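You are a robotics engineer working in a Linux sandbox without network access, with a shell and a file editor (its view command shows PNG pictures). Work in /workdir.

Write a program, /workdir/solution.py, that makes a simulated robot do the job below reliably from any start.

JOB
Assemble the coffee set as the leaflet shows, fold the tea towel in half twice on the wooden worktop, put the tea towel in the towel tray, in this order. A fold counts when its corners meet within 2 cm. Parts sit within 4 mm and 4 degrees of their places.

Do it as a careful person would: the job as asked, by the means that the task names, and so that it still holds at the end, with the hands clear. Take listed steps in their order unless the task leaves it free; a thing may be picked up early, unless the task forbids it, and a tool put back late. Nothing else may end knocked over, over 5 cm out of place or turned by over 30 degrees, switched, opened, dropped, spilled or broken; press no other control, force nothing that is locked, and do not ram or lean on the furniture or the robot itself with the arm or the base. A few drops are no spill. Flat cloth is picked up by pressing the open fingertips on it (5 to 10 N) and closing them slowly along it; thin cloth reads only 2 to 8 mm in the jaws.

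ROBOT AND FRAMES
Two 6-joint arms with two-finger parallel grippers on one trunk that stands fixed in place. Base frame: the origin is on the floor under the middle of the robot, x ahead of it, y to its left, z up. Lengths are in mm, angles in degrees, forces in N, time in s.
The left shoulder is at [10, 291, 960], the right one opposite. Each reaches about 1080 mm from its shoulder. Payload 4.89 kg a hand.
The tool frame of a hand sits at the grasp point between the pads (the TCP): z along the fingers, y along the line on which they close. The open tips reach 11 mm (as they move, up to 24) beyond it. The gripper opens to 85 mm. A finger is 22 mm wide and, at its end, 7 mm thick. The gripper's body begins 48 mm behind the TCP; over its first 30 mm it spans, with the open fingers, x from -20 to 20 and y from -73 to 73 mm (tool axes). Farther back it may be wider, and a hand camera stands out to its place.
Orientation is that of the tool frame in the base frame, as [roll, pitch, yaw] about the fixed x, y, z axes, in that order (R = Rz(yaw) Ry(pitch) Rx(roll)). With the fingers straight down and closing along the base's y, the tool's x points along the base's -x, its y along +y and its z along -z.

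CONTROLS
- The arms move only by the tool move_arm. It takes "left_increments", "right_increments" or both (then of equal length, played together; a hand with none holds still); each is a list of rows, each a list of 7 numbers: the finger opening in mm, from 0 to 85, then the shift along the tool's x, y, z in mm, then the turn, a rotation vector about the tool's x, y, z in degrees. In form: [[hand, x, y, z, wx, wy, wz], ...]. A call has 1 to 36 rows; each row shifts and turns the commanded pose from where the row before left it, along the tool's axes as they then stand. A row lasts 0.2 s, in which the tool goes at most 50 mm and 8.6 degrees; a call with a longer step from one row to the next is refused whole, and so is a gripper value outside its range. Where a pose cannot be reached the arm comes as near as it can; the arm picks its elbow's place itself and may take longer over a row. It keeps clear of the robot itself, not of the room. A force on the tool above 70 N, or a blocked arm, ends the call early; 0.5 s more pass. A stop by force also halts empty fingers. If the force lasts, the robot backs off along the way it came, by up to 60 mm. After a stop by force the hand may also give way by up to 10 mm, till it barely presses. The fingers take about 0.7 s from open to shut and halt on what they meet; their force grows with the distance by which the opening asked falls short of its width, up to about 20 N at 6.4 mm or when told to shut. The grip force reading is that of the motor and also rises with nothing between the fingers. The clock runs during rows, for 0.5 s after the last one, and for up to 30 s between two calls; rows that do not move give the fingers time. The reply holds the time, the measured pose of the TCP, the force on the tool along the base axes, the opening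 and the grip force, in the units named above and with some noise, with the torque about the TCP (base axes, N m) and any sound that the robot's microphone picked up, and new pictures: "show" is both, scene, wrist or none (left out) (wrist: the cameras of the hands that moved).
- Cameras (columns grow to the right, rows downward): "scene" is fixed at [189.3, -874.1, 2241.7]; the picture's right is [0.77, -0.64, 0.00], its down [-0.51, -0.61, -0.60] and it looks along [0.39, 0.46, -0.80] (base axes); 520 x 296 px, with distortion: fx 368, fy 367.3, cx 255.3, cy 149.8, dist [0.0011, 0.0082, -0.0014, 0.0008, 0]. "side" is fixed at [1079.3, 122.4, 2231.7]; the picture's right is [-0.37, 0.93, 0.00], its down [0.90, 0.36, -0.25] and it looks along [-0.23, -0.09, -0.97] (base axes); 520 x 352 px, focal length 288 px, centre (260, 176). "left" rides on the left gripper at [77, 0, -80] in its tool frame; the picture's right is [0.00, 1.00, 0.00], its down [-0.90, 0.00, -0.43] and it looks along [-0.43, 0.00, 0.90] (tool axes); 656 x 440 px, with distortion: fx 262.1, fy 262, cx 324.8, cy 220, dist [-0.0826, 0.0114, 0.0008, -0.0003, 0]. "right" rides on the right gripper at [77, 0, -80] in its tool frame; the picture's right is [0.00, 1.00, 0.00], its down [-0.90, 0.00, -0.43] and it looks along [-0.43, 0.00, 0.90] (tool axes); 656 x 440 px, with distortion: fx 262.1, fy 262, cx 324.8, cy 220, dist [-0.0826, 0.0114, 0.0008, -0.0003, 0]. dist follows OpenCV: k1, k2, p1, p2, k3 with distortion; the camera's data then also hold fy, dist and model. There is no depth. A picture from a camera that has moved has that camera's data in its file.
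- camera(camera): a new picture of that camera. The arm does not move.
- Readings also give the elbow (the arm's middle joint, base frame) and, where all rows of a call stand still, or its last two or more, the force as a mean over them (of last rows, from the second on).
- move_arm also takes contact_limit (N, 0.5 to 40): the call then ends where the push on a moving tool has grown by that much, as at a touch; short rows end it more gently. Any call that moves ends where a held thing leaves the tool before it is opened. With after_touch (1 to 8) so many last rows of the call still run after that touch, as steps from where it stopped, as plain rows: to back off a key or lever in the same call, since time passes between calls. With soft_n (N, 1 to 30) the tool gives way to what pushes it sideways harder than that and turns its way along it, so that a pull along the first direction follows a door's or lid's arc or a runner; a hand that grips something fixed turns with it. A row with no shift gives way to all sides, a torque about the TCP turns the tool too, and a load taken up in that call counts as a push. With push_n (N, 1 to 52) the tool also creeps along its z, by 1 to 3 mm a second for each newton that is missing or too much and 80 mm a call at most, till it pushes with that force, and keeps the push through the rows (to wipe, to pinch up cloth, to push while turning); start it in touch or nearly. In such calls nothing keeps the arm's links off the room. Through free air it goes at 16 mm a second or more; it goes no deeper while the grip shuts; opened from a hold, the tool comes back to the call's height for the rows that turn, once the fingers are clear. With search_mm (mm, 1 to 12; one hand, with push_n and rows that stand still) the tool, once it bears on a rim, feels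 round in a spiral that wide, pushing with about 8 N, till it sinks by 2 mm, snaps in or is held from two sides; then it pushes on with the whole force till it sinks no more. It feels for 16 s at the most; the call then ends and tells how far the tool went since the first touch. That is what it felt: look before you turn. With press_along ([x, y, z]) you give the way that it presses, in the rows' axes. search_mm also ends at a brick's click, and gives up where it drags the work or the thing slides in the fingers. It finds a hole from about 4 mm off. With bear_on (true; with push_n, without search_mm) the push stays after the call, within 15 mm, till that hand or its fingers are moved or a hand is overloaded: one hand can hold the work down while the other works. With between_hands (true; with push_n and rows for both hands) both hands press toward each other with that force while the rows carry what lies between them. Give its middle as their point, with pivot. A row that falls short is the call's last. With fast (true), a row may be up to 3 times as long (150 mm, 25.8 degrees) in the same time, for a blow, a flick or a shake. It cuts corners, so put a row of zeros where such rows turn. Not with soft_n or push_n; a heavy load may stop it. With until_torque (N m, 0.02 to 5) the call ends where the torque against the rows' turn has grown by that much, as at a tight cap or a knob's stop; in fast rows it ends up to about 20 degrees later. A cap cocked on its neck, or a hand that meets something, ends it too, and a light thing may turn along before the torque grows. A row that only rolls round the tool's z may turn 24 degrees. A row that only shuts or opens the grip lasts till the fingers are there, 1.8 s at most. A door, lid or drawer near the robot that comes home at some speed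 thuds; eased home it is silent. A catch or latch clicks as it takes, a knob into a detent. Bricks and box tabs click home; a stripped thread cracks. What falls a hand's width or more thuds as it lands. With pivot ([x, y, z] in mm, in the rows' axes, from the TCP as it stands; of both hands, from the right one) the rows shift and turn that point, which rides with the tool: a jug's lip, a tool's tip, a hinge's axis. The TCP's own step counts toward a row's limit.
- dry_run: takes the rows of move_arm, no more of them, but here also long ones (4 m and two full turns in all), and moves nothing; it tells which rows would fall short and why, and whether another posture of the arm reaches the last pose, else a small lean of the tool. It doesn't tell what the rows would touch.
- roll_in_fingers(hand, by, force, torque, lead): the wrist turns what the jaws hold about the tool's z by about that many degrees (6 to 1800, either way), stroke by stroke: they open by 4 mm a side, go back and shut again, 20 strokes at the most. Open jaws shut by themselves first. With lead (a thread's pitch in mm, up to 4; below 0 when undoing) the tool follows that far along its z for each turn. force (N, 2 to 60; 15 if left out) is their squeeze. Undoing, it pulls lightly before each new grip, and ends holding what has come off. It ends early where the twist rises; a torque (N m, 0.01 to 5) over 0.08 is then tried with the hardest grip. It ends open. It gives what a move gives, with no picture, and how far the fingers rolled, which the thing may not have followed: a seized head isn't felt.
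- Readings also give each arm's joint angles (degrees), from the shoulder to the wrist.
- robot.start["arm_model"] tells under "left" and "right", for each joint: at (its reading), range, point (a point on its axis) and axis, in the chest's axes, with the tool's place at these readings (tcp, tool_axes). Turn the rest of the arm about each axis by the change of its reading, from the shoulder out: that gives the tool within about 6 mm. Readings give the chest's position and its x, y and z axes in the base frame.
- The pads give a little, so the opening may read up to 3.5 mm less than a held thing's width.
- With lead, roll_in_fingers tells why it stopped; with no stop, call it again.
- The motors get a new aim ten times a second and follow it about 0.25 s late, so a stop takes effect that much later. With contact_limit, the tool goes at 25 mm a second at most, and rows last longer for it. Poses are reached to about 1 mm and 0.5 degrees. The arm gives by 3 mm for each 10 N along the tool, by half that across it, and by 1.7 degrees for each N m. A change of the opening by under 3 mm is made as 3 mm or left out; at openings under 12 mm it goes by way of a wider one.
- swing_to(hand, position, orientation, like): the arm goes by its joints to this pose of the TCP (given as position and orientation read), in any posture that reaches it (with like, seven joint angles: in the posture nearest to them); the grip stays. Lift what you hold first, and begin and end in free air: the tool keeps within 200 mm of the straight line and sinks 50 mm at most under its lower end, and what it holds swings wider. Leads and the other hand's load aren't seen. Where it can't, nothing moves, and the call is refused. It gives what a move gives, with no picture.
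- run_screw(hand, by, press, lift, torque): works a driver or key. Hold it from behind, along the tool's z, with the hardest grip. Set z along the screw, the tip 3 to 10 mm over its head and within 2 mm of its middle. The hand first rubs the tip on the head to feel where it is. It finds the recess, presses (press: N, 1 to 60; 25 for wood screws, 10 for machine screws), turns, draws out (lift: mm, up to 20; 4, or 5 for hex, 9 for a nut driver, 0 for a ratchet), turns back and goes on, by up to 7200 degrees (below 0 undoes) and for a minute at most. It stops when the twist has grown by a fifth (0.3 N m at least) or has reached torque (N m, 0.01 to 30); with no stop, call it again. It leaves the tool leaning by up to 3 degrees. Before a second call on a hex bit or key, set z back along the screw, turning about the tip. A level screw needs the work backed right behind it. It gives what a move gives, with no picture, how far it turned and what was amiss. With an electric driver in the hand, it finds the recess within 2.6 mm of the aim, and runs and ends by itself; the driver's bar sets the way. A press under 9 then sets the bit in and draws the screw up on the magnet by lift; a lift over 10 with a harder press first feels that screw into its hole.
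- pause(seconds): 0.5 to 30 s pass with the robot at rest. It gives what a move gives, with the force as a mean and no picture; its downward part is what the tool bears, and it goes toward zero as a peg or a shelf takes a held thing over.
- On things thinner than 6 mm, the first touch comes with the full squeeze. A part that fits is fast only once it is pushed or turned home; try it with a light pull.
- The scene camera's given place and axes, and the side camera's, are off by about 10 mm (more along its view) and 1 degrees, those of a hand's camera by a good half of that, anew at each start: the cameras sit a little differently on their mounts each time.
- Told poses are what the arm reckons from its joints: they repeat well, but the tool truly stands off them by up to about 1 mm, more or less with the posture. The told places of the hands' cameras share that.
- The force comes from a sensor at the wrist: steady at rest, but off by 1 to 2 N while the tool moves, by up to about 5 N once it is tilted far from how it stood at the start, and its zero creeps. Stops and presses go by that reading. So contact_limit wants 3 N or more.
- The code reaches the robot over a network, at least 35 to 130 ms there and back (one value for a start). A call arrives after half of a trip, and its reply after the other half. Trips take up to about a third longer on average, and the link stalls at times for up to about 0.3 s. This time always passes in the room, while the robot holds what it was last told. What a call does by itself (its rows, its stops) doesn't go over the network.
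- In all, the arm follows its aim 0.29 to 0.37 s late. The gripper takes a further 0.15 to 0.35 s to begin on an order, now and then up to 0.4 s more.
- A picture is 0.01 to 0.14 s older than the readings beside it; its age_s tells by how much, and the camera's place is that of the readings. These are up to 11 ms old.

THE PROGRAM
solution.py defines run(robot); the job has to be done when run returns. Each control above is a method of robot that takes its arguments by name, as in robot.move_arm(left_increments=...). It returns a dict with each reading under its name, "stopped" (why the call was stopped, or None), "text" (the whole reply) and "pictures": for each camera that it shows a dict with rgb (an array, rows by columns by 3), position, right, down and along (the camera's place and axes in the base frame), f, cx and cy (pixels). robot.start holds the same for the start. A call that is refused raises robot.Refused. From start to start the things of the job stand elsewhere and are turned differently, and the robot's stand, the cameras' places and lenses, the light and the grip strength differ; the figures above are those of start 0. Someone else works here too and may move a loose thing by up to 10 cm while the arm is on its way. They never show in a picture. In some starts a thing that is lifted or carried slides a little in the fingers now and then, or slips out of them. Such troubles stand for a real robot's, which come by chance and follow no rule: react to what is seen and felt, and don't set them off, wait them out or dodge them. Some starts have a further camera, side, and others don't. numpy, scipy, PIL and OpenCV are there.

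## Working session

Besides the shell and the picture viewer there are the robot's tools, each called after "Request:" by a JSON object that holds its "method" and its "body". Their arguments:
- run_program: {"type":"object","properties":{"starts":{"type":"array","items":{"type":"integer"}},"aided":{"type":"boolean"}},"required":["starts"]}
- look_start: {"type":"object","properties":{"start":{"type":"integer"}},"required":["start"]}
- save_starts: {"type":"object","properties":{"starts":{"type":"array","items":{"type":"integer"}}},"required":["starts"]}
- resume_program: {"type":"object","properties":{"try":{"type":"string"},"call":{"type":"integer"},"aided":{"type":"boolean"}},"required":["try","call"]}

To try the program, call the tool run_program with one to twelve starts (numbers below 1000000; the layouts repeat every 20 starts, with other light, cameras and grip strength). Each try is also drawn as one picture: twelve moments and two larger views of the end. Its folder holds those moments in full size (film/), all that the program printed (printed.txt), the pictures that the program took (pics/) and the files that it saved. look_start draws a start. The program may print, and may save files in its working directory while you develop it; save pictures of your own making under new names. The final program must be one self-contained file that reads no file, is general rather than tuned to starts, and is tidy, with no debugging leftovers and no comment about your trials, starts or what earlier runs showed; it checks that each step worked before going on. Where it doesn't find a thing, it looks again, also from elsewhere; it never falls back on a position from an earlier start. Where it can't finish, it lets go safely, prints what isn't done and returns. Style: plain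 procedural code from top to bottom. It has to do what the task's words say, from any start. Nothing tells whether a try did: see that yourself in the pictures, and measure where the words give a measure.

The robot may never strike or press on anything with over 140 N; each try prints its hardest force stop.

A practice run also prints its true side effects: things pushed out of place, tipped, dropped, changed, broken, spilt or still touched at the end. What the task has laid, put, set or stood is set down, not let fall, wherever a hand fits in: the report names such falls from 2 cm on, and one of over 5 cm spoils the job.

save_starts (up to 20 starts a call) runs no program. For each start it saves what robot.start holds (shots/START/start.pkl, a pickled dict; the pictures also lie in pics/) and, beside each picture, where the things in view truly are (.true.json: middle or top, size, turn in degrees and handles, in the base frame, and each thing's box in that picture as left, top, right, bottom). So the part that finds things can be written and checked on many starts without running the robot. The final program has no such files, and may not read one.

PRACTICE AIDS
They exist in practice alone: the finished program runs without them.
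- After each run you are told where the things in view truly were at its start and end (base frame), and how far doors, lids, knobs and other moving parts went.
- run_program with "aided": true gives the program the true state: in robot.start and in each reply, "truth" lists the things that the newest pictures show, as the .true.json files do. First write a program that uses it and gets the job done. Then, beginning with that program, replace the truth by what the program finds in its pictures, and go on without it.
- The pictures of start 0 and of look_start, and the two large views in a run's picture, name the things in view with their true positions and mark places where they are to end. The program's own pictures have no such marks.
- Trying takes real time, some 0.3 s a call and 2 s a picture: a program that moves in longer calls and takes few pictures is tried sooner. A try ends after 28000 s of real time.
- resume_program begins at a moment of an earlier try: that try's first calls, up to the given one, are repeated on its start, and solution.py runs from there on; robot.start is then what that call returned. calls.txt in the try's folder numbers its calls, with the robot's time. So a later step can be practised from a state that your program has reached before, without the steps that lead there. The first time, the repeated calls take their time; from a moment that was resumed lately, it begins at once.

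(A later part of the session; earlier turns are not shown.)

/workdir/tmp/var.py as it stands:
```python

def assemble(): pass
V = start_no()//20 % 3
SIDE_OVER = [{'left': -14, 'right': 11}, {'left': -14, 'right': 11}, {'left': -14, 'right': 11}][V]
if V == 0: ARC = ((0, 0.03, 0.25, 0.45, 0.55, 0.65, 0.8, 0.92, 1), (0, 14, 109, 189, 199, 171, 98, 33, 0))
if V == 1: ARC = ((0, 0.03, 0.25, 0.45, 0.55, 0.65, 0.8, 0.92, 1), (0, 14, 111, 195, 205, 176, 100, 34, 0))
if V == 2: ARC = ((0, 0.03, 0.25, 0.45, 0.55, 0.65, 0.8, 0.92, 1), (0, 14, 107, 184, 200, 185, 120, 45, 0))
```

```bash
cd /workdir && cat src/c_see.py src/d_set.py
```

```text
# ---------------------------------------------------------------- pictures

def view(hand):
    """The newest picture of a hand's camera, with its tones and the pixels that the fingers leave free."""
    picture = now['pictures'][hand]
    log = np.log(picture['rgb'].astype(np.float32) + 6)
    tones = [log.mean(2), log[..., 2] - log[..., 0], log[..., 1] - 0.55 * log[..., 0] - 0.45 * log[..., 2]]
    tones.append(tones[BLUE] - np.float32(np.interp(picture['rgb'][..., 0], (244, 252), (0, 0.14))))
    t = 8 + 1.1 * width(hand)
    finger = np.array([(0, 408), (t + 10, 408), (t + 12, 355), (t + 8, 330), (t - 12, 280), (t - 12, 256), (t + 36, 256),
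                       (t + 80, 325), (t + 150, 335), (t + 235, 425), (t + 235, 445), (0, 445)])
    free = np.ones(log.shape[:2], np.uint8)
    for side in (1, -1):
        cv2.fillPoly(free, [np.int32(finger * (side, 1) + (picture['cx'], picture['cy'] - 220))], 0)
    return dict(picture, hand=hand, tones=tones, free=free, position=vec(*picture['position']),
                axes=np.array([picture['right'], picture['down'], picture['along']], float))


def eye(v, correction=None):
    """The place and the axes (as rows) of a view's camera, corrected for how it sits on its mount."""
    c = known[v['hand']] if correction is None else correction
    return v['position'] + c[:3] @ v['axes'], Rotation.from_rotvec(c[3:], degrees=True).as_matrix() @ v['axes']


def project(v, points):
    place, R = eye(v)
    q = (points - place) @ R.T
    depth = np.maximum(q[..., 2], 1)
    x, y = q[..., 0] / depth, q[..., 1] / depth
    k1, k2, p1, p2, k3 = v.get('dist', np.zeros(5))
    r = np.minimum(x * x + y * y, 4)
    s = 1 + r * (k1 + r * (k2 + r * k3))
    column = v['f'] * (x * s + 2 * p1 * x * y + p2 * (r + 2 * x * x)) + v['cx']
    row = v.get('fy', v['f']) * (y * s + p1 * (r + 2 * y * y) + 2 * p2 * x * y) + v['cy']
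    return np.stack([column, row], -1).astype(np.float32)


def plane(low, high, cell, z):
    """A grid of points at height z; its rows go along x and its columns along y."""
    x, y = np.meshgrid(*[np.arange(low[k], high[k] + 1e-6, cell) for k in (0, 1)], indexing='ij')
    return np.stack([x, y, np.full_like(x, z)], -1)


def sample(image, pixels):
    return cv2.remap(image, pixels, None, cv2.INTER_LINEAR)


def blur(image, sigma):
    return cv2.GaussianBlur(image, (0, 0), sigma)


def matches(a, b, half, span):
    """Where patches of one flattened picture lie in another: row, column, shift and how firm the shift is."""
    for r, c in np.argwhere((a[1] & b[1])[::20, ::20]) * 20:
        n = half + span
        s = cv2.matchTemplate(b[0][r - n:r + n + 1, c - n:c + n + 1], a[0][r - half:r + half + 1, c - half:c + half + 1],
                              cv2.TM_CCOEFF_NORMED)
        i, j = np.unravel_index(s.argmax(), s.shape)
        if s[i, j] < 0.6 or not (0 < i < 2 * span and 0 < j < 2 * span):
            continue
        k = s[i - 1:i + 2, j - 1:j + 2].astype(float)
        mixed = (k[0, 2] + k[2, 0] - k[0, 0] - k[2, 2]) / 4
        bend = np.array([[2 * k[1, 1] - k[0, 1] - k[2, 1], mixed], [mixed, 2 * k[1, 1] - k[1, 0] - k[1, 2]]])
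        if np.linalg.eigvalsh(bend)[0] > 0.004:
            shift = vec(i, j) - span + np.linalg.solve(bend, vec(k[2, 1] - k[0, 1], k[1, 2] - k[1, 0]) / 2)
            yield r, c, shift, np.linalg.cholesky(bend / 0.2)


def calibrate(views):
    """Finds how both hand cameras sit on their mounts, from the wood grain that their views have in common."""
    cell, half = 1.5, 14
    P = plane((560, -680), (1150, 700), cell, TABLE)
    for span in (12, 3):
        flat = []
        for v in views:
            pixels = project(v, P)
            light = sample(v['tones'][LIGHT], pixels)
            seen = sample(v['free'], pixels) * (norm(P - v['position']) < 560)
            flat.append((np.clip(blur(light, 0.8) - blur(light, 4), -0.08, 0.08),
                         cv2.erode(seen, np.ones((2 * (half + span) + 1,) * 2, np.uint8), borderValue=0)))
        pairs = []
        for i, j in itertools.combinations(range(len(views)), 2):
            found = [(P[r, c], P[r, c] + vec(*shift * cell, 0), firm) for r, c, shift, firm in matches(flat[i], flat[j], half, span)]
            if found:
                here, there, firm = map(np.array, zip(*found))
                rays = [(v, (points - eye(v)[0]) @ eye(v)[1].T) for v, points in ((views[i], here), (views[j], there))]
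                pairs.append((*rays, firm))

        def landing(x, v, rays):
            place, R = eye(v, x[:6] if v['hand'] == 'left' else x[6:])
            d = rays @ R
            return place[:2] + d[:, :2] * (TABLE - place[2]) / d[:, 2:]

        def misses(x):
            apart = [np.einsum('ni,nij->nj', landing(x, *a) - landing(x, *b), firm).ravel() for a, b, firm in pairs]
            return np.concatenate(apart + [x * np.tile((0.1, 0.1, 0.1, 0.8, 0.8, 0.8), 2)])

        x = np.r_[known['left'], known['right']]
        for scale in (3, 1, 0.4):
            x = least_squares(misses, x, loss='cauchy', f_scale=scale).x
        known['left'], known['right'] = x[:6], x[6:]
    agree = np.abs(misses(x)) < 0.6
    return agree.sum() > 400 and agree.mean() > 0.5


def circle_map(views, circles, low, high, cell, z, least=0.6):
    """How well a thing with these circles fits the views (up to 1) with its foot at each point of a grid."""
    n = int(43 / cell) + 2
    dx, dy = np.mgrid[-n:n + 1, -n:n + 1] * cell
    distance = np.hypot(dx, dy) + 1e-6
    total = weight = 0
    for tone, sign, radius, height in circles:
        P = plane(low[:2] - n * cell, high[:2] + n * cell, cell, z + height)
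        ring = np.exp(-2 * ((distance - radius) / cell) ** 2)
        ring /= ring.sum()
        along_x = along_y = seen = 0
        for v in views:
            pixels = project(v, P)
            trust = cv2.erode(sample(v['free'], pixels), None) * np.clip((560 - norm(P - v['position'])) / 200, 0, 1)
            gx, gy = np.gradient(sample(v['tones'][tone], pixels), cell)
            k = trust / np.sqrt(gx * gx + gy * gy + FAINT[tone] ** 2)
            along_x, along_y, seen = along_x + gx * k, along_y + gy * k, seen + trust
        total = total - sign * (cv2.filter2D(along_x, -1, ring * dx / distance) + cv2.filter2D(along_y, -1, ring * dy / distance))
        weight = weight + cv2.filter2D(seen, -1, ring)
    return (total / np.maximum(weight, least * len(circles)))[n:-n, n:-n]


def spot(views, circles, near, span, least=0.6):
    """The score and the foot of the best fit within span (mm, one value or one for x and y) of a foot."""
    for cell in (1.5, 0.5) if np.max(span) > 12 else (0.5,):
        fit = blur(circle_map(views, circles, near[:2] - span, near[:2] + span, cell, near[2], least), 0.5 / cell)
        near = np.r_[near[:2] - span + cell * vec(*np.unravel_index(fit.argmax(), fit.shape)), near[2]]
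        span = 3
    return fit.max(), near


def mosaic(views, P, tone, share=0.5):
    """A tone at the points P: of the views that see a point, the one that this share of them lies below."""
    layers = []
    for v in views:
        pixels = project(v, P)
        layers.append(np.where(sample(v['free'], pixels) > 0, sample(v['tones'][tone], pixels) - wood(v)[tone], np.nan))
    layers = np.sort(layers, axis=0)
    rank = np.maximum(np.isfinite(layers).sum(0) - 1, 0) * share
    return np.take_along_axis(layers, rank.astype(int)[None], 0)[0]


def wood(v):
    """The tones of bare wood in a view: the reddest large part of what it shows of the worktop."""
    if 'wood' not in v:
        pixels = project(v, plane((620, -600), (1100, 700), 6, TABLE))
        tones = np.stack([sample(tone, pixels)[sample(v['free'], pixels) > 0] for tone in v['tones']], 1)
        low, high = np.percentile(tones[:, BLUE], (10, 25))
        v['wood'] = np.median(tones[(tones[:, BLUE] >= low) & (tones[:, BLUE] <= high)], axis=0)
        v['wood'][PALE] = v['wood'][BLUE]
    return v['wood']


def find_front_edge(views):
    P = plane((480, -450), (760, 450), 1, TABLE)
    blue = np.nan_to_num(mosaic(views, P, BLUE), nan=0.5)
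    step = np.median(blue[:-4] - blue[4:], axis=1)
    require(step.max() > 0.1, 'the front edge of the worktop was not found')
    return P[ndimage.gaussian_filter1d(step, 1).argmax() + 2, 0, 0]


def find_leaflet(views):
    """The x of the leaflet's foot: the nearest long pale band behind the parts."""
    feet = np.array([known[name] for name in CIRCLES if name in known])
    P = plane((feet[:, 0].max(), feet[:, 1].min()), (known['edge'] + 600, feet[:, 1].max()), 2, TABLE)
    pale = ndimage.binary_opening(np.nan_to_num(mosaic(views, P, BLUE)) > 0.25, np.ones((2, 70)))
    rows = np.flatnonzero(pale.any(1))
    return P[rows[0] if len(rows) else -1, 0, 0] - 5


def viewpoint(x, y, z, tilt, spin):
    p = posed((x, y, z), tilt, spin)
    return shifted(p, *-axes(p) @ CAMERA)


def survey(hands, aside=0):
    """Pictures from every viewpoint of these hands, moved aside by so many mm."""
    views = []
    for k in range(len(SURVEY['right'])):
        goals = {hand: shifted(viewpoint(*SURVEY[hand][k]), -aside, aside) for hand in hands}
        if k == 0 and 'leaflet' in known:
            travel(goals['right'], hull(85), obstacles())
        move(goals, grip=85, rest=2, show='wrist')
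        views += [view(hand) for hand in hands if hand in now['pictures']]
    return views


# ---------------------------------------------------------------- the coffee set

def seat_of(name):
    return known[PARTS[name]['ring']] + (0, 0, PARTS[name]['seat'])


def find_board(views):
    middle, span = vec(known['edge'] + 220, -290, TABLE), vec(220, 390)
    (big_score, big), (small_score, small) = (spot(views, CIRCLES[ring], middle, span) for ring in RINGS)
    found = big_score > 0.35 and small_score > 0.35 and abs(norm(big - small) - RING_SPACING) < 4
    if found:
        known.update(zip(RINGS, (big, small)))
    return found


def find_part(views, name):
    """Looks for an upright part on the worktop and on the board."""
    middle, span = vec(known['edge'] + 220, -290, TABLE), vec(220, 390)
    fits = [spot(views, CIRCLES[name], middle, span)]
    if RINGS[0] in known:
        fits.append(spot(views, CIRCLES[name], (known[RINGS[0]] + known[RINGS[1]]) / 2 + (0, 0, 8), 80))
    score, foot = max(fits, key=lambda fit: fit[0])
    found = score > 0.7 * PARTS[name]['sure']
    if found:
        known[name] = foot
    return found


def first_look():
    """Calibrates the cameras and finds the worktop's bounds, the board and the parts."""
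    views = []
    for aside in (0, 40, -40):
        views = views[-10:] + survey(HANDS, aside)
        if calibrate(views):
            known['edge'] = find_front_edge(views)
            if all([find_part(views, name) for name in PARTS] + [find_board(views), find_tray(views)]):
                known['leaflet'] = find_leaflet(views)
                known['towel'] = outline(views, (known['edge'] + 5, -400), (known['leaflet'] - 10, known['tray'][1]), TABLE).mean(0)
                move({'left': vec(*PARKED['left'])})
                return
    raise RuntimeError('the board, the six parts and the tray were not all found')


def look_again(loose):
    """Surveys the board and the loose parts anew; the first of these has to be found."""
    for aside in (0, 40):
        views = survey(['right'], aside)
        find_board(views)
        if [find_part(views, name) for name in loose][0]:
            return
    raise RuntimeError(f'the {loose[0]} was not found')


def follow(v, loose):
    """Updates the loose parts that a view shows, also where they have been moved; returns their names."""
    shown = []
    for name in loose:
        for span in (8, 115):
            score, foot = spot([v], CIRCLES[name], known[name], span)
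            if score > PARTS[name]['sure']:
                known[name] = foot
                shown.append(name)
                break
    return shown


def grip_pose(name, foot, tilt, spin):
    """The pose in which the fingers hold a part that stands at this foot."""
    part = PARTS[name]
    p = posed(foot, tilt, spin)
    lean = np.sin(np.radians(abs(tilt)))
    over = part['hold'] + (11 * lean if name in ('filter saucer', 'filter lid') else 0)
    return shifted(p, *(vec(0, 0, over) - axes(p)[:, 2] * finger_end(part['width'])))


def plan_grip(name):
    """The tilt, and the spins for picking and for seating, that keep the hand clear and within reach."""
    part = PARTS[name]
    tilts, spins = np.arange(-16, 25, 2), np.arange(-170, 171, 10)
    under = [thing for thing in obstacles(name) if norm(vec(*thing[:2]) - seat_of(name)[:2]) < 10]
    beside = [thing for thing in obstacles(name) if thing not in under]
    rise = part['height'] - part['hold'] + 30
    merits = []
    for foot, opening, things in ((known[name], part['opening'], obstacles(name)), (seat_of(name), part['width'] + 12, beside)):
        poses = np.array([grip_pose(name, foot, tilt, spin) for tilt in tilts for spin in spins])
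        beyond = np.maximum(stretch('right', shifted(poses, z=max(rise, 70))), stretch('right', poses)) - REACH
        wrist = np.degrees(np.arctan2(foot[1] + 420, foot[0] - 60)) - 10 - poses[:, 5]
        beyond = np.maximum(beyond, np.abs(wrist) - 166)
        merit = np.minimum(clearance(poses, hull(opening), things), 16) - np.abs(poses[:, 5]) / 40 - 2 * np.maximum(beyond, 0)
        merits.append(merit.reshape(len(tilts), -1))
    k = (merits[0].max(1) + merits[1].max(1) - 0.4 * np.abs(tilts)).argmax()
    return tilts[k], spins[merits[0][k].argmax()], spins[merits[1][k].argmax()]


def hover_over(p, height):
    """A pose about so high over p that is clear of everything and within reach."""
    p = shifted(p, z=height)
    for _ in range(60):
        p[2] = max(p[2], lowest(p[None], hull(85), obstacles(), 24, 24)[0])
        if stretch('right', p) < REACH:
            break
        p[:2] += 4 * (vec(60, -420) - p[:2]) / norm(vec(60, -420) - p[:2])
    return p


def pick(name, loose):
    """Looks at a part from above and grips it; returns the tilt and the spin for seating it, or None."""
    part = PARTS[name]
    for _ in range(3):
        planned = {other: known[other] for other in loose}
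        tilt, spin, seat_spin = plan_grip(name)
        hover = hover_over(grip_pose(name, known[name], tilt, spin), part['height'] - part['hold'] + 50)
        travel(hover, hull(85), obstacles(), grip=85, rest=2, show='wrist')
        if name not in follow(view('right'), loose):
            return None
        if all(norm(known[other] - planned[other]) < 8 for other in loose):
            break
    p = grip_pose(name, known[name], tilt, spin)
    above = shifted(p, z=part['height'] - part['hold'] + 8)
    if not travel(above, hull(part['opening']), obstacles(name), margin=8, grip=part['opening'], step=25, rest=1):
        return None
    if move({'right': p}, step=10, contact_limit=5):
        stay(['right'], [max(part['width'] - 8, 0)])
        if holding(name):
            return tilt, seat_spin
    let_go(part['opening'], above[2] - pose('right')[2])
    return None


def holding(name):
    return -3.5 < width('right') - PARTS[name]['width'] < 2


def let_go(opening, rise):
    stay(['right'], [min(opening, 85)])
    move({'right': shifted(pose('right'), z=rise)}, step=12)


def board_in_place(name, load):
    """Whether the ring or the saucer that shows past the held part is still where it was."""
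    v = view('right')
    outline = project(v, spread(pose('right')[None], load)[0])
    cv2.fillConvexPoly(v['free'], cv2.convexHull(np.int32(outline)), 0)
    mark = 'filter saucer' if name in ('filter chamber', 'filter press', 'filter lid') else PARTS[name]['ring']
    score, foot = spot([v], CIRCLES[mark][:1], known[mark], 8, least=0.2)
    return score > 0.45 and norm(foot - known[mark]) < 4.5


def set_down(name, foot, tilt, spin, held, load):
    """Carries the held part over a foot; returns the pose that sets it there, or None if it has slipped out."""
    p = posed(foot, tilt, spin)
    p = shifted(p, *-axes(p) @ held)
    arrived = travel(p, np.vstack([hull(PARTS[name]['width']), load]), obstacles(name), margin=19, step=22, rest=2, show='wrist')
    require(arrived or not holding(name), f'the {name} could not be carried to its place')
    return p if holding(name) else None


def touch_down(p, lift):
    """Raises the held part by lift and lowers it over p till it touches; returns how far above p it does."""
    if lift:
        raised = shifted(pose('right'), z=lift)
        move({'right': [raised, np.r_[p[:2], raised[2], p[3:]]]}, step=7)
    move({'right': shifted(p, z=-6)}, step=4, contact_limit=4)
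    return pose('right')[2] - p[2]


def lower(p, rim):
    """Lowers the held part on to its seat; where it bears as high as a rim, taps round for the lowest place."""
    places, heights = [p], [touch_down(p, 0)]
    for angle in (0, 180, 60, 240, 120, 300):
        if heights[-1] < rim or np.ptp(heights) > 3:
            break
        places.append(shifted(p, *1.8 * heading(p[5] + angle)))
        heights.append(touch_down(places[-1], 7))
    for _ in range(3):
        if pose('right')[2] - p[2] > min(heights) + 1.5:
            touch_down(places[np.argmin(heights)], 7)


def put(name, tilt, spin):
    """Seats the held part, or puts it back if the board has been moved; tells whether it is seen in its place."""
    part = PARTS[name]
    start, source = pose('right'), known[name]
    R = axes(start)
    held = (source - start[:3]) @ R * (1, 0, 1)
    load = held + np.array([part['radius'] * heading(a) + (0, 0, z) for a in range(0, 360, 30) for z in (0, part['height'])]) @ R
    target = seat_of(name)
    p = set_down(name, target, tilt, spin, held, load)
    if p is not None and not board_in_place(name, load):
        target = source
        p = set_down(name, target, tilt, start[5], held, load)
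    if p is None:
        now.update(now['robot'].pause(seconds=1.5))
        return False
    lower(p, 30 if name == 'filter press' else 2.3)
    known[name] = target
    clear = part['height'] - part['hold'] + 6
    if name == 'filter press':
        let_go(part['width'] + 4, clear)
        move({'right': shifted(pose('right'), z=20)}, grip=4, step=12)
    else:
        let_go(part['width'] + 12, clear)
    travel(hover_over(pose('right'), 30), hull(85), obstacles(), step=25)
    stay(['right'], [85, 85], show='wrist')
    return target is not source and is_seated([view('right')], name)


def is_seated(views, name):
    score, foot = spot(views, PRESS_KNOB if name == 'filter press' else CIRCLES[name], seat_of(name), 12)
    if score > 0.4:
        known[name] = foot
    return score > 0.4 and norm(foot - seat_of(name)) < 4.5


def assemble():
    for k, name in enumerate(PARTS):
        loose = list(PARTS)[k:]
        for attempt in range(6):
            if attempt:
                look_again(loose)
            grip = pick(name, loose)
            if grip is not None and put(name, *grip):
                break
        else:
            raise RuntimeError(f'the {name} could not be seated')
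```

```bash
cd /workdir && : > tmp/var.py && ./mk.sh src/dbg.py src/dbg2.py tmp/var.py
```

```text
1005 main.py
```

Request:
{"method": "run_program", "body": {"starts": [2129,2131,2139,2121,2123,2124,2125,2127,2128,2133,2136,2138], "aided": true}}

```text
start 2129: the program ran to its end; ended at 327 s after 125 calls; force stops 0; side effects: none; picture: runs/064_start2129/film.png
truly, at the start (base frame, mm): serving board middle [855.0, -398.0, 916.0], turned 175.0 degrees; tasting glass middle [760.0, -509.0, 945.0], turned -176.0 degrees; filter saucer middle [895.0, -539.0, 919.0], turned -87.0 degrees; filter chamber middle [901.0, -257.0, 936.0], turned 9.0 degrees; filter press middle [717.0, -391.0, 930.0], turned 162.0 degrees; filter lid middle [714.0, -83.0, 923.0], turned -3.0 degrees; milk pot middle [715.0, -301.0, 932.0], turned 67.0 degrees; tea towel middle [920.0, 101.0, 911.0], its own corners [[762.0, -104.0, 911.0], [1063.0, -107.0, 911.0], [1072.0, 296.0, 911.0], [771.0, 298.0, 911.0]], 100% lying open; wooden worktop top [940.0, -9.0, 910.0], turned -90.0 degrees; towel tray top [811.0, 447.0, 914.0], turned -91.0 degrees
truly, at the end (base frame, mm): serving board middle [855.0, -398.0, 916.0], turned 175.0 degrees; tasting glass middle [889.0, -401.0, 953.0], turned -175.0 degrees; filter saucer middle [888.0, -400.0, 991.0], turned -83.0 degrees; filter chamber middle [889.0, -401.0, 1015.0], turned 9.0 degrees; filter press middle [888.0, -400.0, 1013.0], turned 165.0 degrees; filter lid middle [889.0, -401.0, 1049.0], turned -8.0 degrees; milk pot middle [809.0, -394.0, 940.0], turned 67.0 degrees; tea towel middle [819.0, 450.0, 918.0], its own corners [[712.0, 505.0, 915.0], [718.0, 504.0, 925.0], [710.0,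 514.0, 921.0], [719.0, 511.0, 930.0]], 27% lying open; wooden worktop top [940.0, -9.0, 910.0], turned -90.0 degrees; towel tray top [811.0, 447.0, 914.0], turned -91.0 degrees; towel tray middle [811.0, 447.0, 925.0], turned -91.0 degrees
truly, parts that move: top sink unit drawer slides from 0 (shut) to 475 (open) mm: 0 at the start, 0 to 0 on the way, 0 at the end; second sink unit drawer slides from 0 (shut) to 475 (open) mm: 0 at the start, 0 to 0 on the way, 0 at the end

start 2131: the program ran to its end; ended at 332 s after 121 calls; force stops 0; side effects: none; picture: runs/064_start2131/film.png
truly, at the start (base frame, mm): serving board middle [774.0, -339.0, 916.0], turned 169.0 degrees; tasting glass middle [921.0, -200.0, 945.0], turned 66.0 degrees; filter saucer middle [703.0, -496.0, 919.0], turned -11.0 degrees; filter chamber middle [835.0, -170.0, 936.0], turned -16.0 degrees; filter press middle [745.0, -215.0, 931.0], turned 178.0 degrees; filter lid middle [911.0, -497.0, 923.0], turned -114.0 degrees; milk pot middle [920.0, -386.0, 932.0], turned 10.0 degrees; tea towel middle [920.0, 101.0, 911.0], its own corners [[762.0, -104.0, 911.0], [1063.0, -107.0, 911.0], [1072.0, 296.0, 911.0], [771.0, 298.0, 911.0]], 100% lying open; wooden worktop top [940.0, -9.0, 910.0], turned -90.0 degrees; towel tray top [885.0, 462.0, 914.0], turned -90.0 degrees
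truly, at the end (base frame, mm): serving board middle [774.0, -339.0, 916.0], turned 169.0 degrees; tasting glass middle [807.0, -345.0, 953.0], turned 66.0 degrees; filter saucer middle [806.0, -346.0, 991.0], turned -10.0 degrees; filter chamber middle [807.0, -346.0, 1015.0], turned -16.0 degrees; filter press middle [807.0, -346.0, 1013.0], turned 178.0 degrees; filter lid middle [807.0, -346.0, 1049.0], turned -114.0 degrees; milk pot middle [729.0, -331.0, 940.0], turned -30.0 degrees; tea towel middle [891.0, 472.0, 918.0], its own corners [[777.0, 526.0, 915.0], [781.0, 522.0, 926.0], [784.0, 530.0, 922.0], [793.0, 529.0, 929.0]], 27% lying open; wooden worktop top [940.0, -9.0, 910.0], turned -90.0 degrees; towel tray top [885.0, 462.0, 914.0], turned -90.0 degrees
truly, parts that move: top sink unit drawer slides from 0 (shut) to 475 (open) mm: 0 at the start, 0 to 0 on the way, 0 at the end; second sink unit drawer slides from 0 (shut) to 475 (open) mm: 0 at the start, 0 to 0 on the way, 0 at the end; third sink unit drawer slides from 0 (shut) to 475 (open) mm: 0 at the start, 0 to 0 on the way, 0 at the end; tap lever turns from 0 (shut) to 40 (open) degrees: 0 at the start, 0 to 0 on the way, 0 at the end; tap spout turns from 0 (shut) to 60 (open) degrees: 0 at the start, 0 to 0 on the way, 0 at the end

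start 2139: the program ran to its end; ended at 326 s after 126 calls; force stops 0; side effects: none; picture: runs/064_start2139/film.png
truly, at the start (base frame, mm): serving board middle [785.0, -225.0, 916.0], turned -90.0 degrees; tasting glass middle [671.0, -168.0, 945.0], turned 29.0 degrees; filter saucer middle [747.0, -374.0, 919.0], turned 93.0 degrees; filter chamber middle [635.0, -273.0, 936.0], turned 112.0 degrees; filter press middle [911.0, -156.0, 930.0], turned 97.0 degrees; filter lid middle [894.0, -321.0, 923.0], turned -162.0 degrees; milk pot middle [837.0, -81.0, 932.0], turned -76.0 degrees; tea towel middle [910.0, 237.0, 911.0], its own corners [[749.0, 34.0, 911.0], [1050.0, 28.0, 911.0], [1064.0, 430.0, 911.0], [763.0, 437.0, 911.0]], 100% lying open; wooden worktop top [890.0, 141.0, 910.0], turned -90.0 degrees; towel tray top [797.0, 598.0, 914.0], turned -93.0 degrees
truly, at the end (base frame, mm): serving board middle [785.0, -225.0, 916.0], turned -90.0 degrees; tasting glass middle [785.0, -192.0, 953.0], turned 29.0 degrees; filter saucer middle [785.0, -191.0, 991.0], turned 72.0 degrees; filter chamber middle [785.0, -191.0, 1015.0], turned 111.0 degrees; filter press middle [786.0, -190.0, 1013.0], turned 126.0 degrees; filter lid middle [785.0, -191.0, 1049.0], turned -162.0 degrees; milk pot middle [784.0, -272.0, 940.0], turned -16.0 degrees; tea towel middle [800.0, 596.0, 919.0], its own corners [[702.0, 669.0, 915.0], [710.0, 667.0, 926.0], [703.0, 674.0, 924.0], [712.0, 674.0, 932.0]], 27% lying open; wooden worktop top [890.0, 141.0, 910.0], turned -90.0 degrees; towel tray top [797.0, 598.0, 914.0], turned -93.0 degrees
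truly, parts that move: top sink unit drawer slides from 0 (shut) to 475 (open) mm: 0 at the start, 0 to 0 on the way, 0 at the end; second sink unit drawer slides from 0 (shut) to 475 (open) mm: 0 at the start, 0 to 0 on the way, 0 at the end; third sink unit drawer slides from 0 (shut) to 475 (open) mm: 0 at the start, 0 to 0 on the way, 0 at the end

start 2121: the program ran to its end; ended at 334 s after 121 calls; force stops 0; side effects: none; picture: runs/064_start2121/film.png
truly, at the start (base frame, mm): serving board middle [823.0, -336.0, 916.0], turned -90.0 degrees; tasting glass middle [685.0, -167.0, 945.0], turned 176.0 degrees; filter saucer middle [814.0, -481.0, 919.0], turned 101.0 degrees; filter chamber middle [874.0, -136.0, 936.0], turned -98.0 degrees; filter press middle [677.0, -425.0, 931.0], turned 18.0 degrees; filter lid middle [600.0, -231.0, 923.0], turned 169.0 degrees; milk pot middle [695.0, -351.0, 932.0], turned -22.0 degrees; tea towel middle [806.0, 114.0, 911.0], its own corners [[650.0, -93.0, 911.0], [952.0, -92.0, 911.0], [955.0, 311.0, 911.0], [654.0, 310.0, 911.0]], 100% lying open; wooden worktop top [890.0, 41.0, 910.0], turned -90.0 degrees; towel tray top [769.0, 494.0, 914.0], turned -91.0 degrees
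truly, at the end (base frame, mm): serving board middle [823.0, -336.0, 916.0], turned -90.0 degrees; tasting glass middle [824.0, -304.0, 953.0], turned 176.0 degrees; filter saucer middle [824.0, -304.0, 991.0], turned 60.0 degrees; filter chamber middle [823.0, -304.0, 1015.0], turned -98.0 degrees; filter press middle [824.0, -305.0, 1013.0], turned 17.0 degrees; filter lid middle [824.0, -304.0, 1049.0], turned 169.0 degrees; milk pot middle [823.0, -383.0, 940.0], turned 48.0 degrees; tea towel middle [773.0, 495.0, 919.0], its own corners [[670.0, 565.0, 915.0], [676.0, 560.0, 926.0], [672.0, 565.0, 926.0], [679.0, 563.0, 932.0]], 26% lying open; wooden worktop top [890.0, 41.0, 910.0], turned -90.0 degrees; towel tray top [769.0, 494.0, 914.0], turned -91.0 degrees; towel tray middle [769.0, 494.0, 925.0], turned -91.0 degrees
truly, parts that move: top sink unit drawer slides from 0 (shut) to 475 (open) mm: 0 at the start, 0 to 0 on the way, 0 at the end; second sink unit drawer slides from 0 (shut) to 475 (open) mm: 0 at the start, 0 to 0 on the way, 0 at the end; third sink unit drawer slides from 0 (shut) to 475 (open) mm: 0 at the start, 0 to 0 on the way, 0 at the end

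start 2123: the program ran to its end; ended at 355 s after 139 calls; force stops 0; side effects: none; picture: runs/064_start2123/film.png
truly, at the start (base frame, mm): serving board middle [835.0, -463.0, 916.0], turned 2.0 degrees; tasting glass middle [868.0, -94.0, 945.0], turned 155.0 degrees; filter saucer middle [651.0, -368.0, 919.0], turned 98.0 degrees; filter chamber middle [810.0, -204.0, 936.0], turned -73.0 degrees; filter press middle [876.0, -298.0, 930.0], turned 118.0 degrees; filter lid middle [718.0, -151.0, 923.0], turned 35.0 degrees; milk pot middle [781.0, -290.0, 932.0], turned 107.0 degrees; tea towel middle [870.0, 151.0, 911.0], its own corners [[712.0, -54.0, 911.0], [1013.0, -57.0, 911.0], [1022.0, 346.0, 911.0], [721.0, 348.0, 911.0]], 100% lying open; wooden worktop top [890.0, 41.0, 910.0], turned -90.0 degrees; towel tray top [860.0, 504.0, 914.0], turned -86.0 degrees
truly, at the end (base frame, mm): serving board middle [835.0, -463.0, 916.0], turned 2.0 degrees; tasting glass middle [801.0, -466.0, 953.0], turned 147.0 degrees; filter saucer middle [801.0, -466.0, 991.0], turned 97.0 degrees; filter chamber middle [802.0, -465.0, 1015.0], turned -83.0 degrees; filter press middle [802.0, -465.0, 1013.0], turned 114.0 degrees; filter lid middle [801.0, -465.0, 1049.0], turned 34.0 degrees; milk pot middle [881.0, -463.0, 940.0], turned -53.0 degrees; tea towel middle [866.0, 513.0, 918.0], its own corners [[751.0, 564.0, 915.0], [757.0, 556.0, 926.0], [756.0, 563.0, 925.0], [766.0, 564.0, 930.0]], 27% lying open; wooden worktop top [890.0, 41.0, 910.0], turned -90.0 degrees; towel tray top [860.0, 504.0, 914.0], turned -86.0 degrees
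truly, parts that move: top sink unit drawer slides from 0 (shut) to 475 (open) mm: 0 at the start, 0 to 0 on the way, 0 at the end; second sink unit drawer slides from 0 (shut) to 475 (open) mm: 0 at the start, 0 to 0 on the way, 0 at the end; third sink unit drawer slides from 0 (shut) to 475 (open) mm: 0 at the start, 0 to 0 on the way, 0 at the end; tap lever turns from 0 (shut) to 40 (open) degrees: 0 at the start, 0 to 0 on the way, 0 at the end; tap spout turns from 0 (shut) to 60 (open) degrees: 0 at the start, 0 to 0 on the way, 0 at the end

start 2124: the program ran to its end; ended at 360 s after 147 calls; force stops 0; side effects: none; picture: runs/064_start2124/film.png
truly, at the start (base frame, mm): serving board middle [862.0, -352.0, 916.0], turned 1.0 degrees; tasting glass middle [890.0, -250.0, 945.0], turned -90.0 degrees; filter saucer middle [842.0, -479.0, 919.0], turned -65.0 degrees; filter chamber middle [887.0, -138.0, 936.0], turned -100.0 degrees; filter press middle [650.0, -429.0, 930.0], turned -34.0 degrees; filter lid middle [696.0, -191.0, 924.0], turned 53.0 degrees; milk pot middle [673.0, -327.0, 932.0], turned -60.0 degrees; tea towel middle [870.0, 101.0, 911.0], its own corners [[712.0, -104.0, 911.0], [1013.0, -107.0, 911.0], [1022.0, 296.0, 911.0], [721.0, 298.0, 911.0]], 100% lying open; wooden worktop top [890.0, -9.0, 910.0], turned -90.0 degrees; towel tray top [819.0, 444.0, 914.0], turned -91.0 degrees
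truly, at the end (base frame, mm): serving board middle [862.0, -352.0, 916.0], turned 1.0 degrees; tasting glass middle [828.0, -352.0, 953.0], turned -89.0 degrees; filter saucer middle [827.0, -351.0, 991.0], turned -65.0 degrees; filter chamber middle [826.0, -351.0, 1015.0], turned -99.0 degrees; filter press middle [827.0, -352.0, 1013.0], turned -33.0 degrees; filter lid middle [826.0, -352.0, 1049.0], turned 55.0 degrees; milk pot middle [908.0, -351.0, 940.0], turned 138.0 degrees; tea towel middle [822.0, 445.0, 919.0], its own corners [[718.0, 514.0, 915.0], [724.0, 510.0, 926.0], [723.0, 516.0, 926.0], [731.0, 515.0, 932.0]], 26% lying open; wooden worktop top [890.0, -9.0, 910.0], turned -90.0 degrees; towel tray top [819.0, 444.0, 914.0], turned -91.0 degrees
truly, parts that move: top sink unit drawer slides from 0 (shut) to 475 (open) mm: 0 at the start, 0 to 0 on the way, 0 at the end; second sink unit drawer slides from 0 (shut) to 475 (open) mm: 0 at the start, 0 to 0 on the way, 0 at the end; third sink unit drawer slides from 0 (shut) to 475 (open) mm: 0 at the start, 0 to 0 on the way, 0 at the end; tap spout turns from 0 (shut) to 60 (open) degrees: 0 at the start, 0 to 0 on the way, 0 at the end

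start 2125: the program ran to its end; ended at 349 s after 137 calls; force stops 0; side effects: none; picture: runs/064_start2125/film.png
truly, at the start (base frame, mm): serving board middle [729.0, -168.0, 916.0], turned 91.0 degrees; tasting glass middle [831.0, -256.0, 945.0], turned -168.0 degrees; filter saucer middle [742.0, -406.0, 919.0], turned 61.0 degrees; filter chamber middle [880.0, -356.0, 936.0], turned 9.0 degrees; filter press middle [879.0, -472.0, 930.0], turned 14.0 degrees; filter lid middle [631.0, -369.0, 923.0], turned -136.0 degrees; milk pot middle [641.0, -143.0, 932.0], turned 74.0 degrees; tea towel middle [870.0, 151.0, 911.0], its own corners [[712.0, -54.0, 911.0], [1013.0, -57.0, 911.0], [1022.0, 346.0, 911.0], [721.0, 348.0, 911.0]], 100% lying open; wooden worktop top [890.0, 41.0, 910.0], turned -90.0 degrees; towel tray top [758.0, 507.0, 914.0], turned -96.0 degrees
truly, at the end (base frame, mm): serving board middle [729.0, -168.0, 916.0], turned 91.0 degrees; tasting glass middle [728.0, -203.0, 953.0], turned -111.0 degrees; filter saucer middle [729.0, -203.0, 991.0], turned 62.0 degrees; filter chamber middle [730.0, -203.0, 1015.0], turned 10.0 degrees; filter press middle [730.0, -203.0, 1013.0], turned 14.0 degrees; filter lid middle [730.0, -204.0, 1049.0], turned -137.0 degrees; milk pot middle [727.0, -122.0, 940.0], turned 4.0 degrees; tea towel middle [760.0, 510.0, 919.0], its own corners [[660.0, 588.0, 915.0], [664.0, 579.0, 927.0], [666.0, 584.0, 927.0], [673.0, 581.0, 932.0]], 26% lying open; wooden worktop top [890.0, 41.0, 910.0], turned -90.0 degrees; towel tray top [758.0, 507.0, 914.0], turned -96.0 degrees; towel tray middle [758.0, 507.0, 925.0], turned -96.0 degrees
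truly, parts that move: top sink unit drawer slides from 0 (shut) to 475 (open) mm: 0 at the start, 0 to 0 on the way, 0 at the end; second sink unit drawer slides from 0 (shut) to 475 (open) mm: 0 at the start, 0 to 0 on the way, 0 at the end

start 2127: the program ran to its end; ended at 343 s after 135 calls; force stops 0; side effects: none; picture: runs/064_start2127/film.png
truly, at the start (base frame, mm): serving board middle [767.0, -365.0, 916.0], turned -86.0 degrees; tasting glass middle [894.0, -133.0, 945.0], turned -158.0 degrees; filter saucer middle [898.0, -448.0, 919.0], turned -156.0 degrees; filter chamber middle [754.0, -94.0, 936.0], turned 22.0 degrees; filter press middle [663.0, -223.0, 930.0], turned -34.0 degrees; filter lid middle [648.0, -435.0, 923.0], turned -45.0 degrees; milk pot middle [893.0, -236.0, 932.0], turned -39.0 degrees; tea towel middle [870.0, 151.0, 911.0], its own corners [[712.0, -54.0, 911.0], [1013.0, -57.0, 911.0], [1022.0, 346.0, 911.0], [721.0, 348.0, 911.0]], 100% lying open; wooden worktop top [890.0, 41.0, 910.0], turned -90.0 degrees; towel tray top [760.0, 500.0, 914.0], turned -89.0 degrees
truly, at the end (base frame, mm): serving board middle [767.0, -365.0, 916.0], turned -86.0 degrees; tasting glass middle [765.0, -332.0, 953.0], turned -159.0 degrees; filter saucer middle [765.0, -332.0, 991.0], turned -156.0 degrees; filter chamber middle [765.0, -332.0, 1015.0], turned 22.0 degrees; filter press middle [764.0, -332.0, 1013.0], turned -34.0 degrees; filter lid middle [764.0, -333.0, 1049.0], turned -45.0 degrees; milk pot middle [772.0, -411.0, 940.0], turned 34.0 degrees; tea towel middle [766.0, 507.0, 918.0], its own corners [[659.0, 575.0, 915.0], [664.0, 569.0, 925.0], [662.0, 568.0, 927.0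], [671.0, 568.0, 931.0]], 26% lying open; wooden worktop top [890.0, 41.0, 910.0], turned -90.0 degrees; towel tray top [760.0, 500.0, 914.0], turned -89.0 degrees; towel tray middle [760.0, 500.0, 925.0], turned -89.0 degrees
truly, parts that move: top sink unit drawer slides from 0 (shut) to 475 (open) mm: 0 at the start, 0 to 0 on the way, 0 at the end; second sink unit drawer slides from 0 (shut) to 475 (open) mm: 0 at the start, 0 to 0 on the way, 0 at the end; third sink unit drawer slides from 0 (shut) to 475 (open) mm: 0 at the start, 0 to 0 on the way, 0 at the end

start 2128: the program ran to its end; ended at 324 s after 121 calls; force stops 0; side effects: none; picture: runs/064_start2128/film.png
truly, at the start (base frame, mm): serving board middle [720.0, -336.0, 916.0], turned -104.0 degrees; tasting glass middle [823.0, -106.0, 945.0], turned -80.0 degrees; filter saucer middle [891.0, -313.0, 919.0], turned 146.0 degrees; filter chamber middle [715.0, -121.0, 936.0], turned -63.0 degrees; filter press middle [844.0, -462.0, 930.0], turned 3.0 degrees; filter lid middle [711.0, -478.0, 924.0], turned -116.0 degrees; milk pot middle [610.0, -330.0, 932.0], turned 122.0 degrees; tea towel middle [866.0, 135.0, 911.0], its own corners [[708.0, -71.0, 911.0], [1009.0, -71.0, 915.0], [1017.0, 331.0, 911.0], [716.0, 332.0, 911.0]], 100% lying open; wooden worktop top [890.0, 41.0, 910.0], turned -90.0 degrees; towel tray top [751.0, 505.0, 914.0], turned -90.0 degrees
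truly, at the end (base frame, mm): serving board middle [720.0, -336.0, 916.0], turned -104.0 degrees; tasting glass middle [728.0, -304.0, 953.0], turned -79.0 degrees; filter saucer middle [728.0, -304.0, 991.0], turned 146.0 degrees; filter chamber middle [728.0, -304.0, 1015.0], turned -63.0 degrees; filter press middle [728.0, -304.0, 1013.0], turned 3.0 degrees; filter lid middle [728.0, -304.0, 1049.0], turned -116.0 degrees; milk pot middle [709.0, -381.0, 940.0], turned -179.0 degrees; tea towel middle [756.0, 509.0, 919.0], its own corners [[646.0, 573.0, 915.0], [654.0, 566.0, 926.0], [656.0, 574.0, 927.0], [662.0, 573.0, 932.0]], 26% lying open; wooden worktop top [890.0, 41.0, 910.0], turned -90.0 degrees; towel tray top [751.0, 505.0, 914.0], turned -90.0 degrees; towel tray middle [751.0, 505.0, 925.0], turned -90.0 degrees
truly, parts that move: top sink unit drawer slides from 0 (shut) to 475 (open) mm: 0 at the start, 0 to 0 on the way, 0 at the end; second sink unit drawer slides from 0 (shut) to 475 (open) mm: 0 at the start, 0 to 0 on the way, 0 at the end; third sink unit drawer slides from 0 (shut) to 475 (open) mm: 0 at the start, 0 to 0 on the way, 0 at the end

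start 2133: the program ran to its end; ended at 349 s after 133 calls; force stops 0; side effects: none; picture: runs/064_start2133/film.png
truly, at the start (base frame, mm): serving board middle [799.0, -251.0, 916.0], turned -87.0 degrees; tasting glass middle [903.0, -361.0, 945.0], turned 119.0 degrees; filter saucer middle [790.0, -469.0, 919.0], turned 114.0 degrees; filter chamber middle [778.0, -105.0, 936.0], turned 106.0 degrees; filter press middle [686.0, -384.0, 931.0], turned -167.0 degrees; filter lid middle [679.0, -490.0, 924.0], turned -160.0 degrees; milk pot middle [647.0, -221.0, 932.0], turned 127.0 degrees; tea towel middle [870.0, 151.0, 911.0], its own corners [[712.0, -54.0, 911.0], [1013.0, -57.0, 911.0], [1022.0, 346.0, 911.0], [721.0, 348.0, 911.0]], 100% lying open; wooden worktop top [890.0, 41.0, 910.0], turned -90.0 degrees; towel tray top [814.0, 500.0, 914.0], turned -87.0 degrees
truly, at the end (base frame, mm): serving board middle [799.0, -251.0, 916.0], turned -87.0 degrees; tasting glass middle [796.0, -219.0, 953.0], turned 122.0 degrees; filter saucer middle [797.0, -218.0, 991.0], turned 115.0 degrees; filter chamber middle [797.0, -219.0, 1015.0], turned 147.0 degrees; filter press middle [798.0, -219.0, 1013.0], turned -167.0 degrees; filter lid middle [796.0, -218.0, 1049.0], turned -142.0 degrees; milk pot middle [802.0, -298.0, 940.0], turned -152.0 degrees; tea towel middle [819.0, 507.0, 918.0], its own corners [[705.0, 560.0, 915.0], [710.0, 556.0, 926.0], [714.0, 564.0, 930.0], [719.0, 560.0, 930.0]], 27% lying open; wooden worktop top [890.0, 41.0, 910.0], turned -90.0 degrees; towel tray top [814.0, 500.0, 914.0], turned -87.0 degrees; towel tray middle [814.0, 500.0, 925.0], turned -87.0 degrees
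truly, parts that move: top sink unit drawer slides from 0 (shut) to 475 (open) mm: 0 at the start, 0 to 0 on the way, 0 at the end; second sink unit drawer slides from 0 (shut) to 475 (open) mm: 0 at the start, 0 to 0 on the way, 0 at the end; third sink unit drawer slides from 0 (shut) to 475 (open) mm: 0 at the start, 0 to 0 on the way, 0 at the end; tap lever turns from 0 (shut) to 40 (open) degrees: 0 at the start, 0 to 0 on the way, 0 at the end; tap spout turns from 0 (shut) to 60 (open) degrees: 0 at the start, 0 to 0 on the way, 0 at the end

start 2136: the program ran to its end; ended at 338 s after 127 calls; force stops 0; side effects: none; picture: runs/064_start2136/film.png
truly, at the start (base frame, mm): serving board middle [785.0, -325.0, 916.0], turned -90.0 degrees; tasting glass middle [774.0, -141.0, 945.0], turned 118.0 degrees; filter saucer middle [907.0, -285.0, 919.0], turned -73.0 degrees; filter chamber middle [865.0, -118.0, 936.0], turned -1.0 degrees; filter press middle [909.0, -457.0, 930.0], turned -139.0 degrees; filter lid middle [680.0, -467.0, 924.0], turned 45.0 degrees; milk pot middle [667.0, -373.0, 932.0], turned -10.0 degrees; tea towel middle [870.0, 151.0, 911.0], its own corners [[712.0, -54.0, 911.0], [1013.0, -57.0, 911.0], [1022.0, 346.0, 911.0], [721.0, 348.0, 911.0]], 100% lying open; wooden worktop top [890.0, 41.0, 910.0], turned -90.0 degrees; towel tray top [792.0, 507.0, 914.0], turned -94.0 degrees
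truly, at the end (base frame, mm): serving board middle [785.0, -325.0, 916.0], turned -90.0 degrees; tasting glass middle [787.0, -293.0, 953.0], turned 119.0 degrees; filter saucer middle [786.0, -293.0, 991.0], turned -33.0 degrees; filter chamber middle [786.0, -293.0, 1015.0], turned -1.0 degrees; filter press middle [786.0, -293.0, 1013.0], turned -139.0 degrees; filter lid middle [786.0, -292.0, 1049.0], turned 45.0 degrees; milk pot middle [785.0, -372.0, 940.0], turned 60.0 degrees; tea towel middle [791.0, 509.0, 919.0], its own corners [[695.0, 586.0, 915.0], [700.0, 581.0, 925.0], [699.0, 589.0, 924.0], [707.0, 589.0, 932.0]], 26% lying open; wooden worktop top [890.0, 41.0, 910.0], turned -90.0 degrees; towel tray top [792.0, 507.0, 914.0], turned -94.0 degrees; towel tray middle [792.0, 507.0, 925.0], turned -94.0 degrees
truly, parts that move: top sink unit drawer slides from 0 (shut) to 475 (open) mm: 0 at the start, 0 to 0 on the way, 0 at the end; second sink unit drawer slides from 0 (shut) to 475 (open) mm: 0 at the start, 0 to 0 on the way, 0 at the end; third sink unit drawer slides from 0 (shut) to 475 (open) mm: 0 at the start, 0 to 0 on the way, 0 at the end; tap spout turns from 0 (shut) to 60 (open) degrees: 0 at the start, 0 to 0 on the way, 0 at the end

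start 2138: the program ran to its end; ended at 360 s after 133 calls; force stops 0; side effects: none; picture: runs/064_start2138/film.png
truly, at the start (base frame, mm): serving board middle [778.0, -326.0, 916.0], turned 173.0 degrees; tasting glass middle [663.0, -98.0, 945.0], turned -154.0 degrees; filter saucer middle [889.0, -464.0, 919.0], turned -93.0 degrees; filter chamber middle [826.0, -136.0, 936.0], turned 63.0 degrees; filter press middle [895.0, -220.0, 930.0], turned 112.0 degrees; filter lid middle [649.0, -459.0, 923.0], turned -164.0 degrees; milk pot middle [693.0, -182.0, 932.0], turned 180.0 degrees; tea towel middle [870.0, 151.0, 911.0], its own corners [[712.0, -54.0, 911.0], [1013.0, -57.0, 911.0], [1022.0, 346.0, 911.0], [721.0, 348.0, 911.0]], 100% lying open; wooden worktop top [890.0, 41.0, 910.0], turned -90.0 degrees; towel tray top [782.0, 502.0, 914.0], turned -89.0 degrees
truly, at the end (base frame, mm): serving board middle [778.0, -326.0, 916.0], turned 173.0 degrees; tasting glass middle [811.0, -330.0, 953.0], turned -154.0 degrees; filter saucer middle [811.0, -331.0, 991.0], turned -93.0 degrees; filter chamber middle [811.0, -330.0, 1015.0], turned 64.0 degrees; filter press middle [812.0, -330.0, 1013.0], turned -174.0 degrees; filter lid middle [811.0, -330.0, 1049.0], turned -164.0 degrees; milk pot middle [732.0, -321.0, 940.0], turned 179.0 degrees; tea towel middle [780.0, 505.0, 918.0], its own corners [[672.0, 571.0, 915.0], [678.0, 567.0, 926.0], [680.0, 570.0, 928.0], [689.0, 571.0, 931.0]], 26% lying open; wooden worktop top [890.0, 41.0, 910.0], turned -90.0 degrees; towel tray top [782.0, 502.0, 914.0], turned -89.0 degrees; towel tray middle [782.0, 502.0, 925.0], turned -89.0 degrees
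truly, parts that move: top sink unit drawer slides from 0 (shut) to 475 (open) mm: 0 at the start, 0 to 0 on the way, 0 at the end; second sink unit drawer slides from 0 (shut) to 475 (open) mm: 0 at the start, 0 to 0 on the way, 0 at the end; third sink unit drawer slides from 0 (shut) to 475 (open) mm: 0 at the start, 0 to 0 on the way, 0 at the end
```

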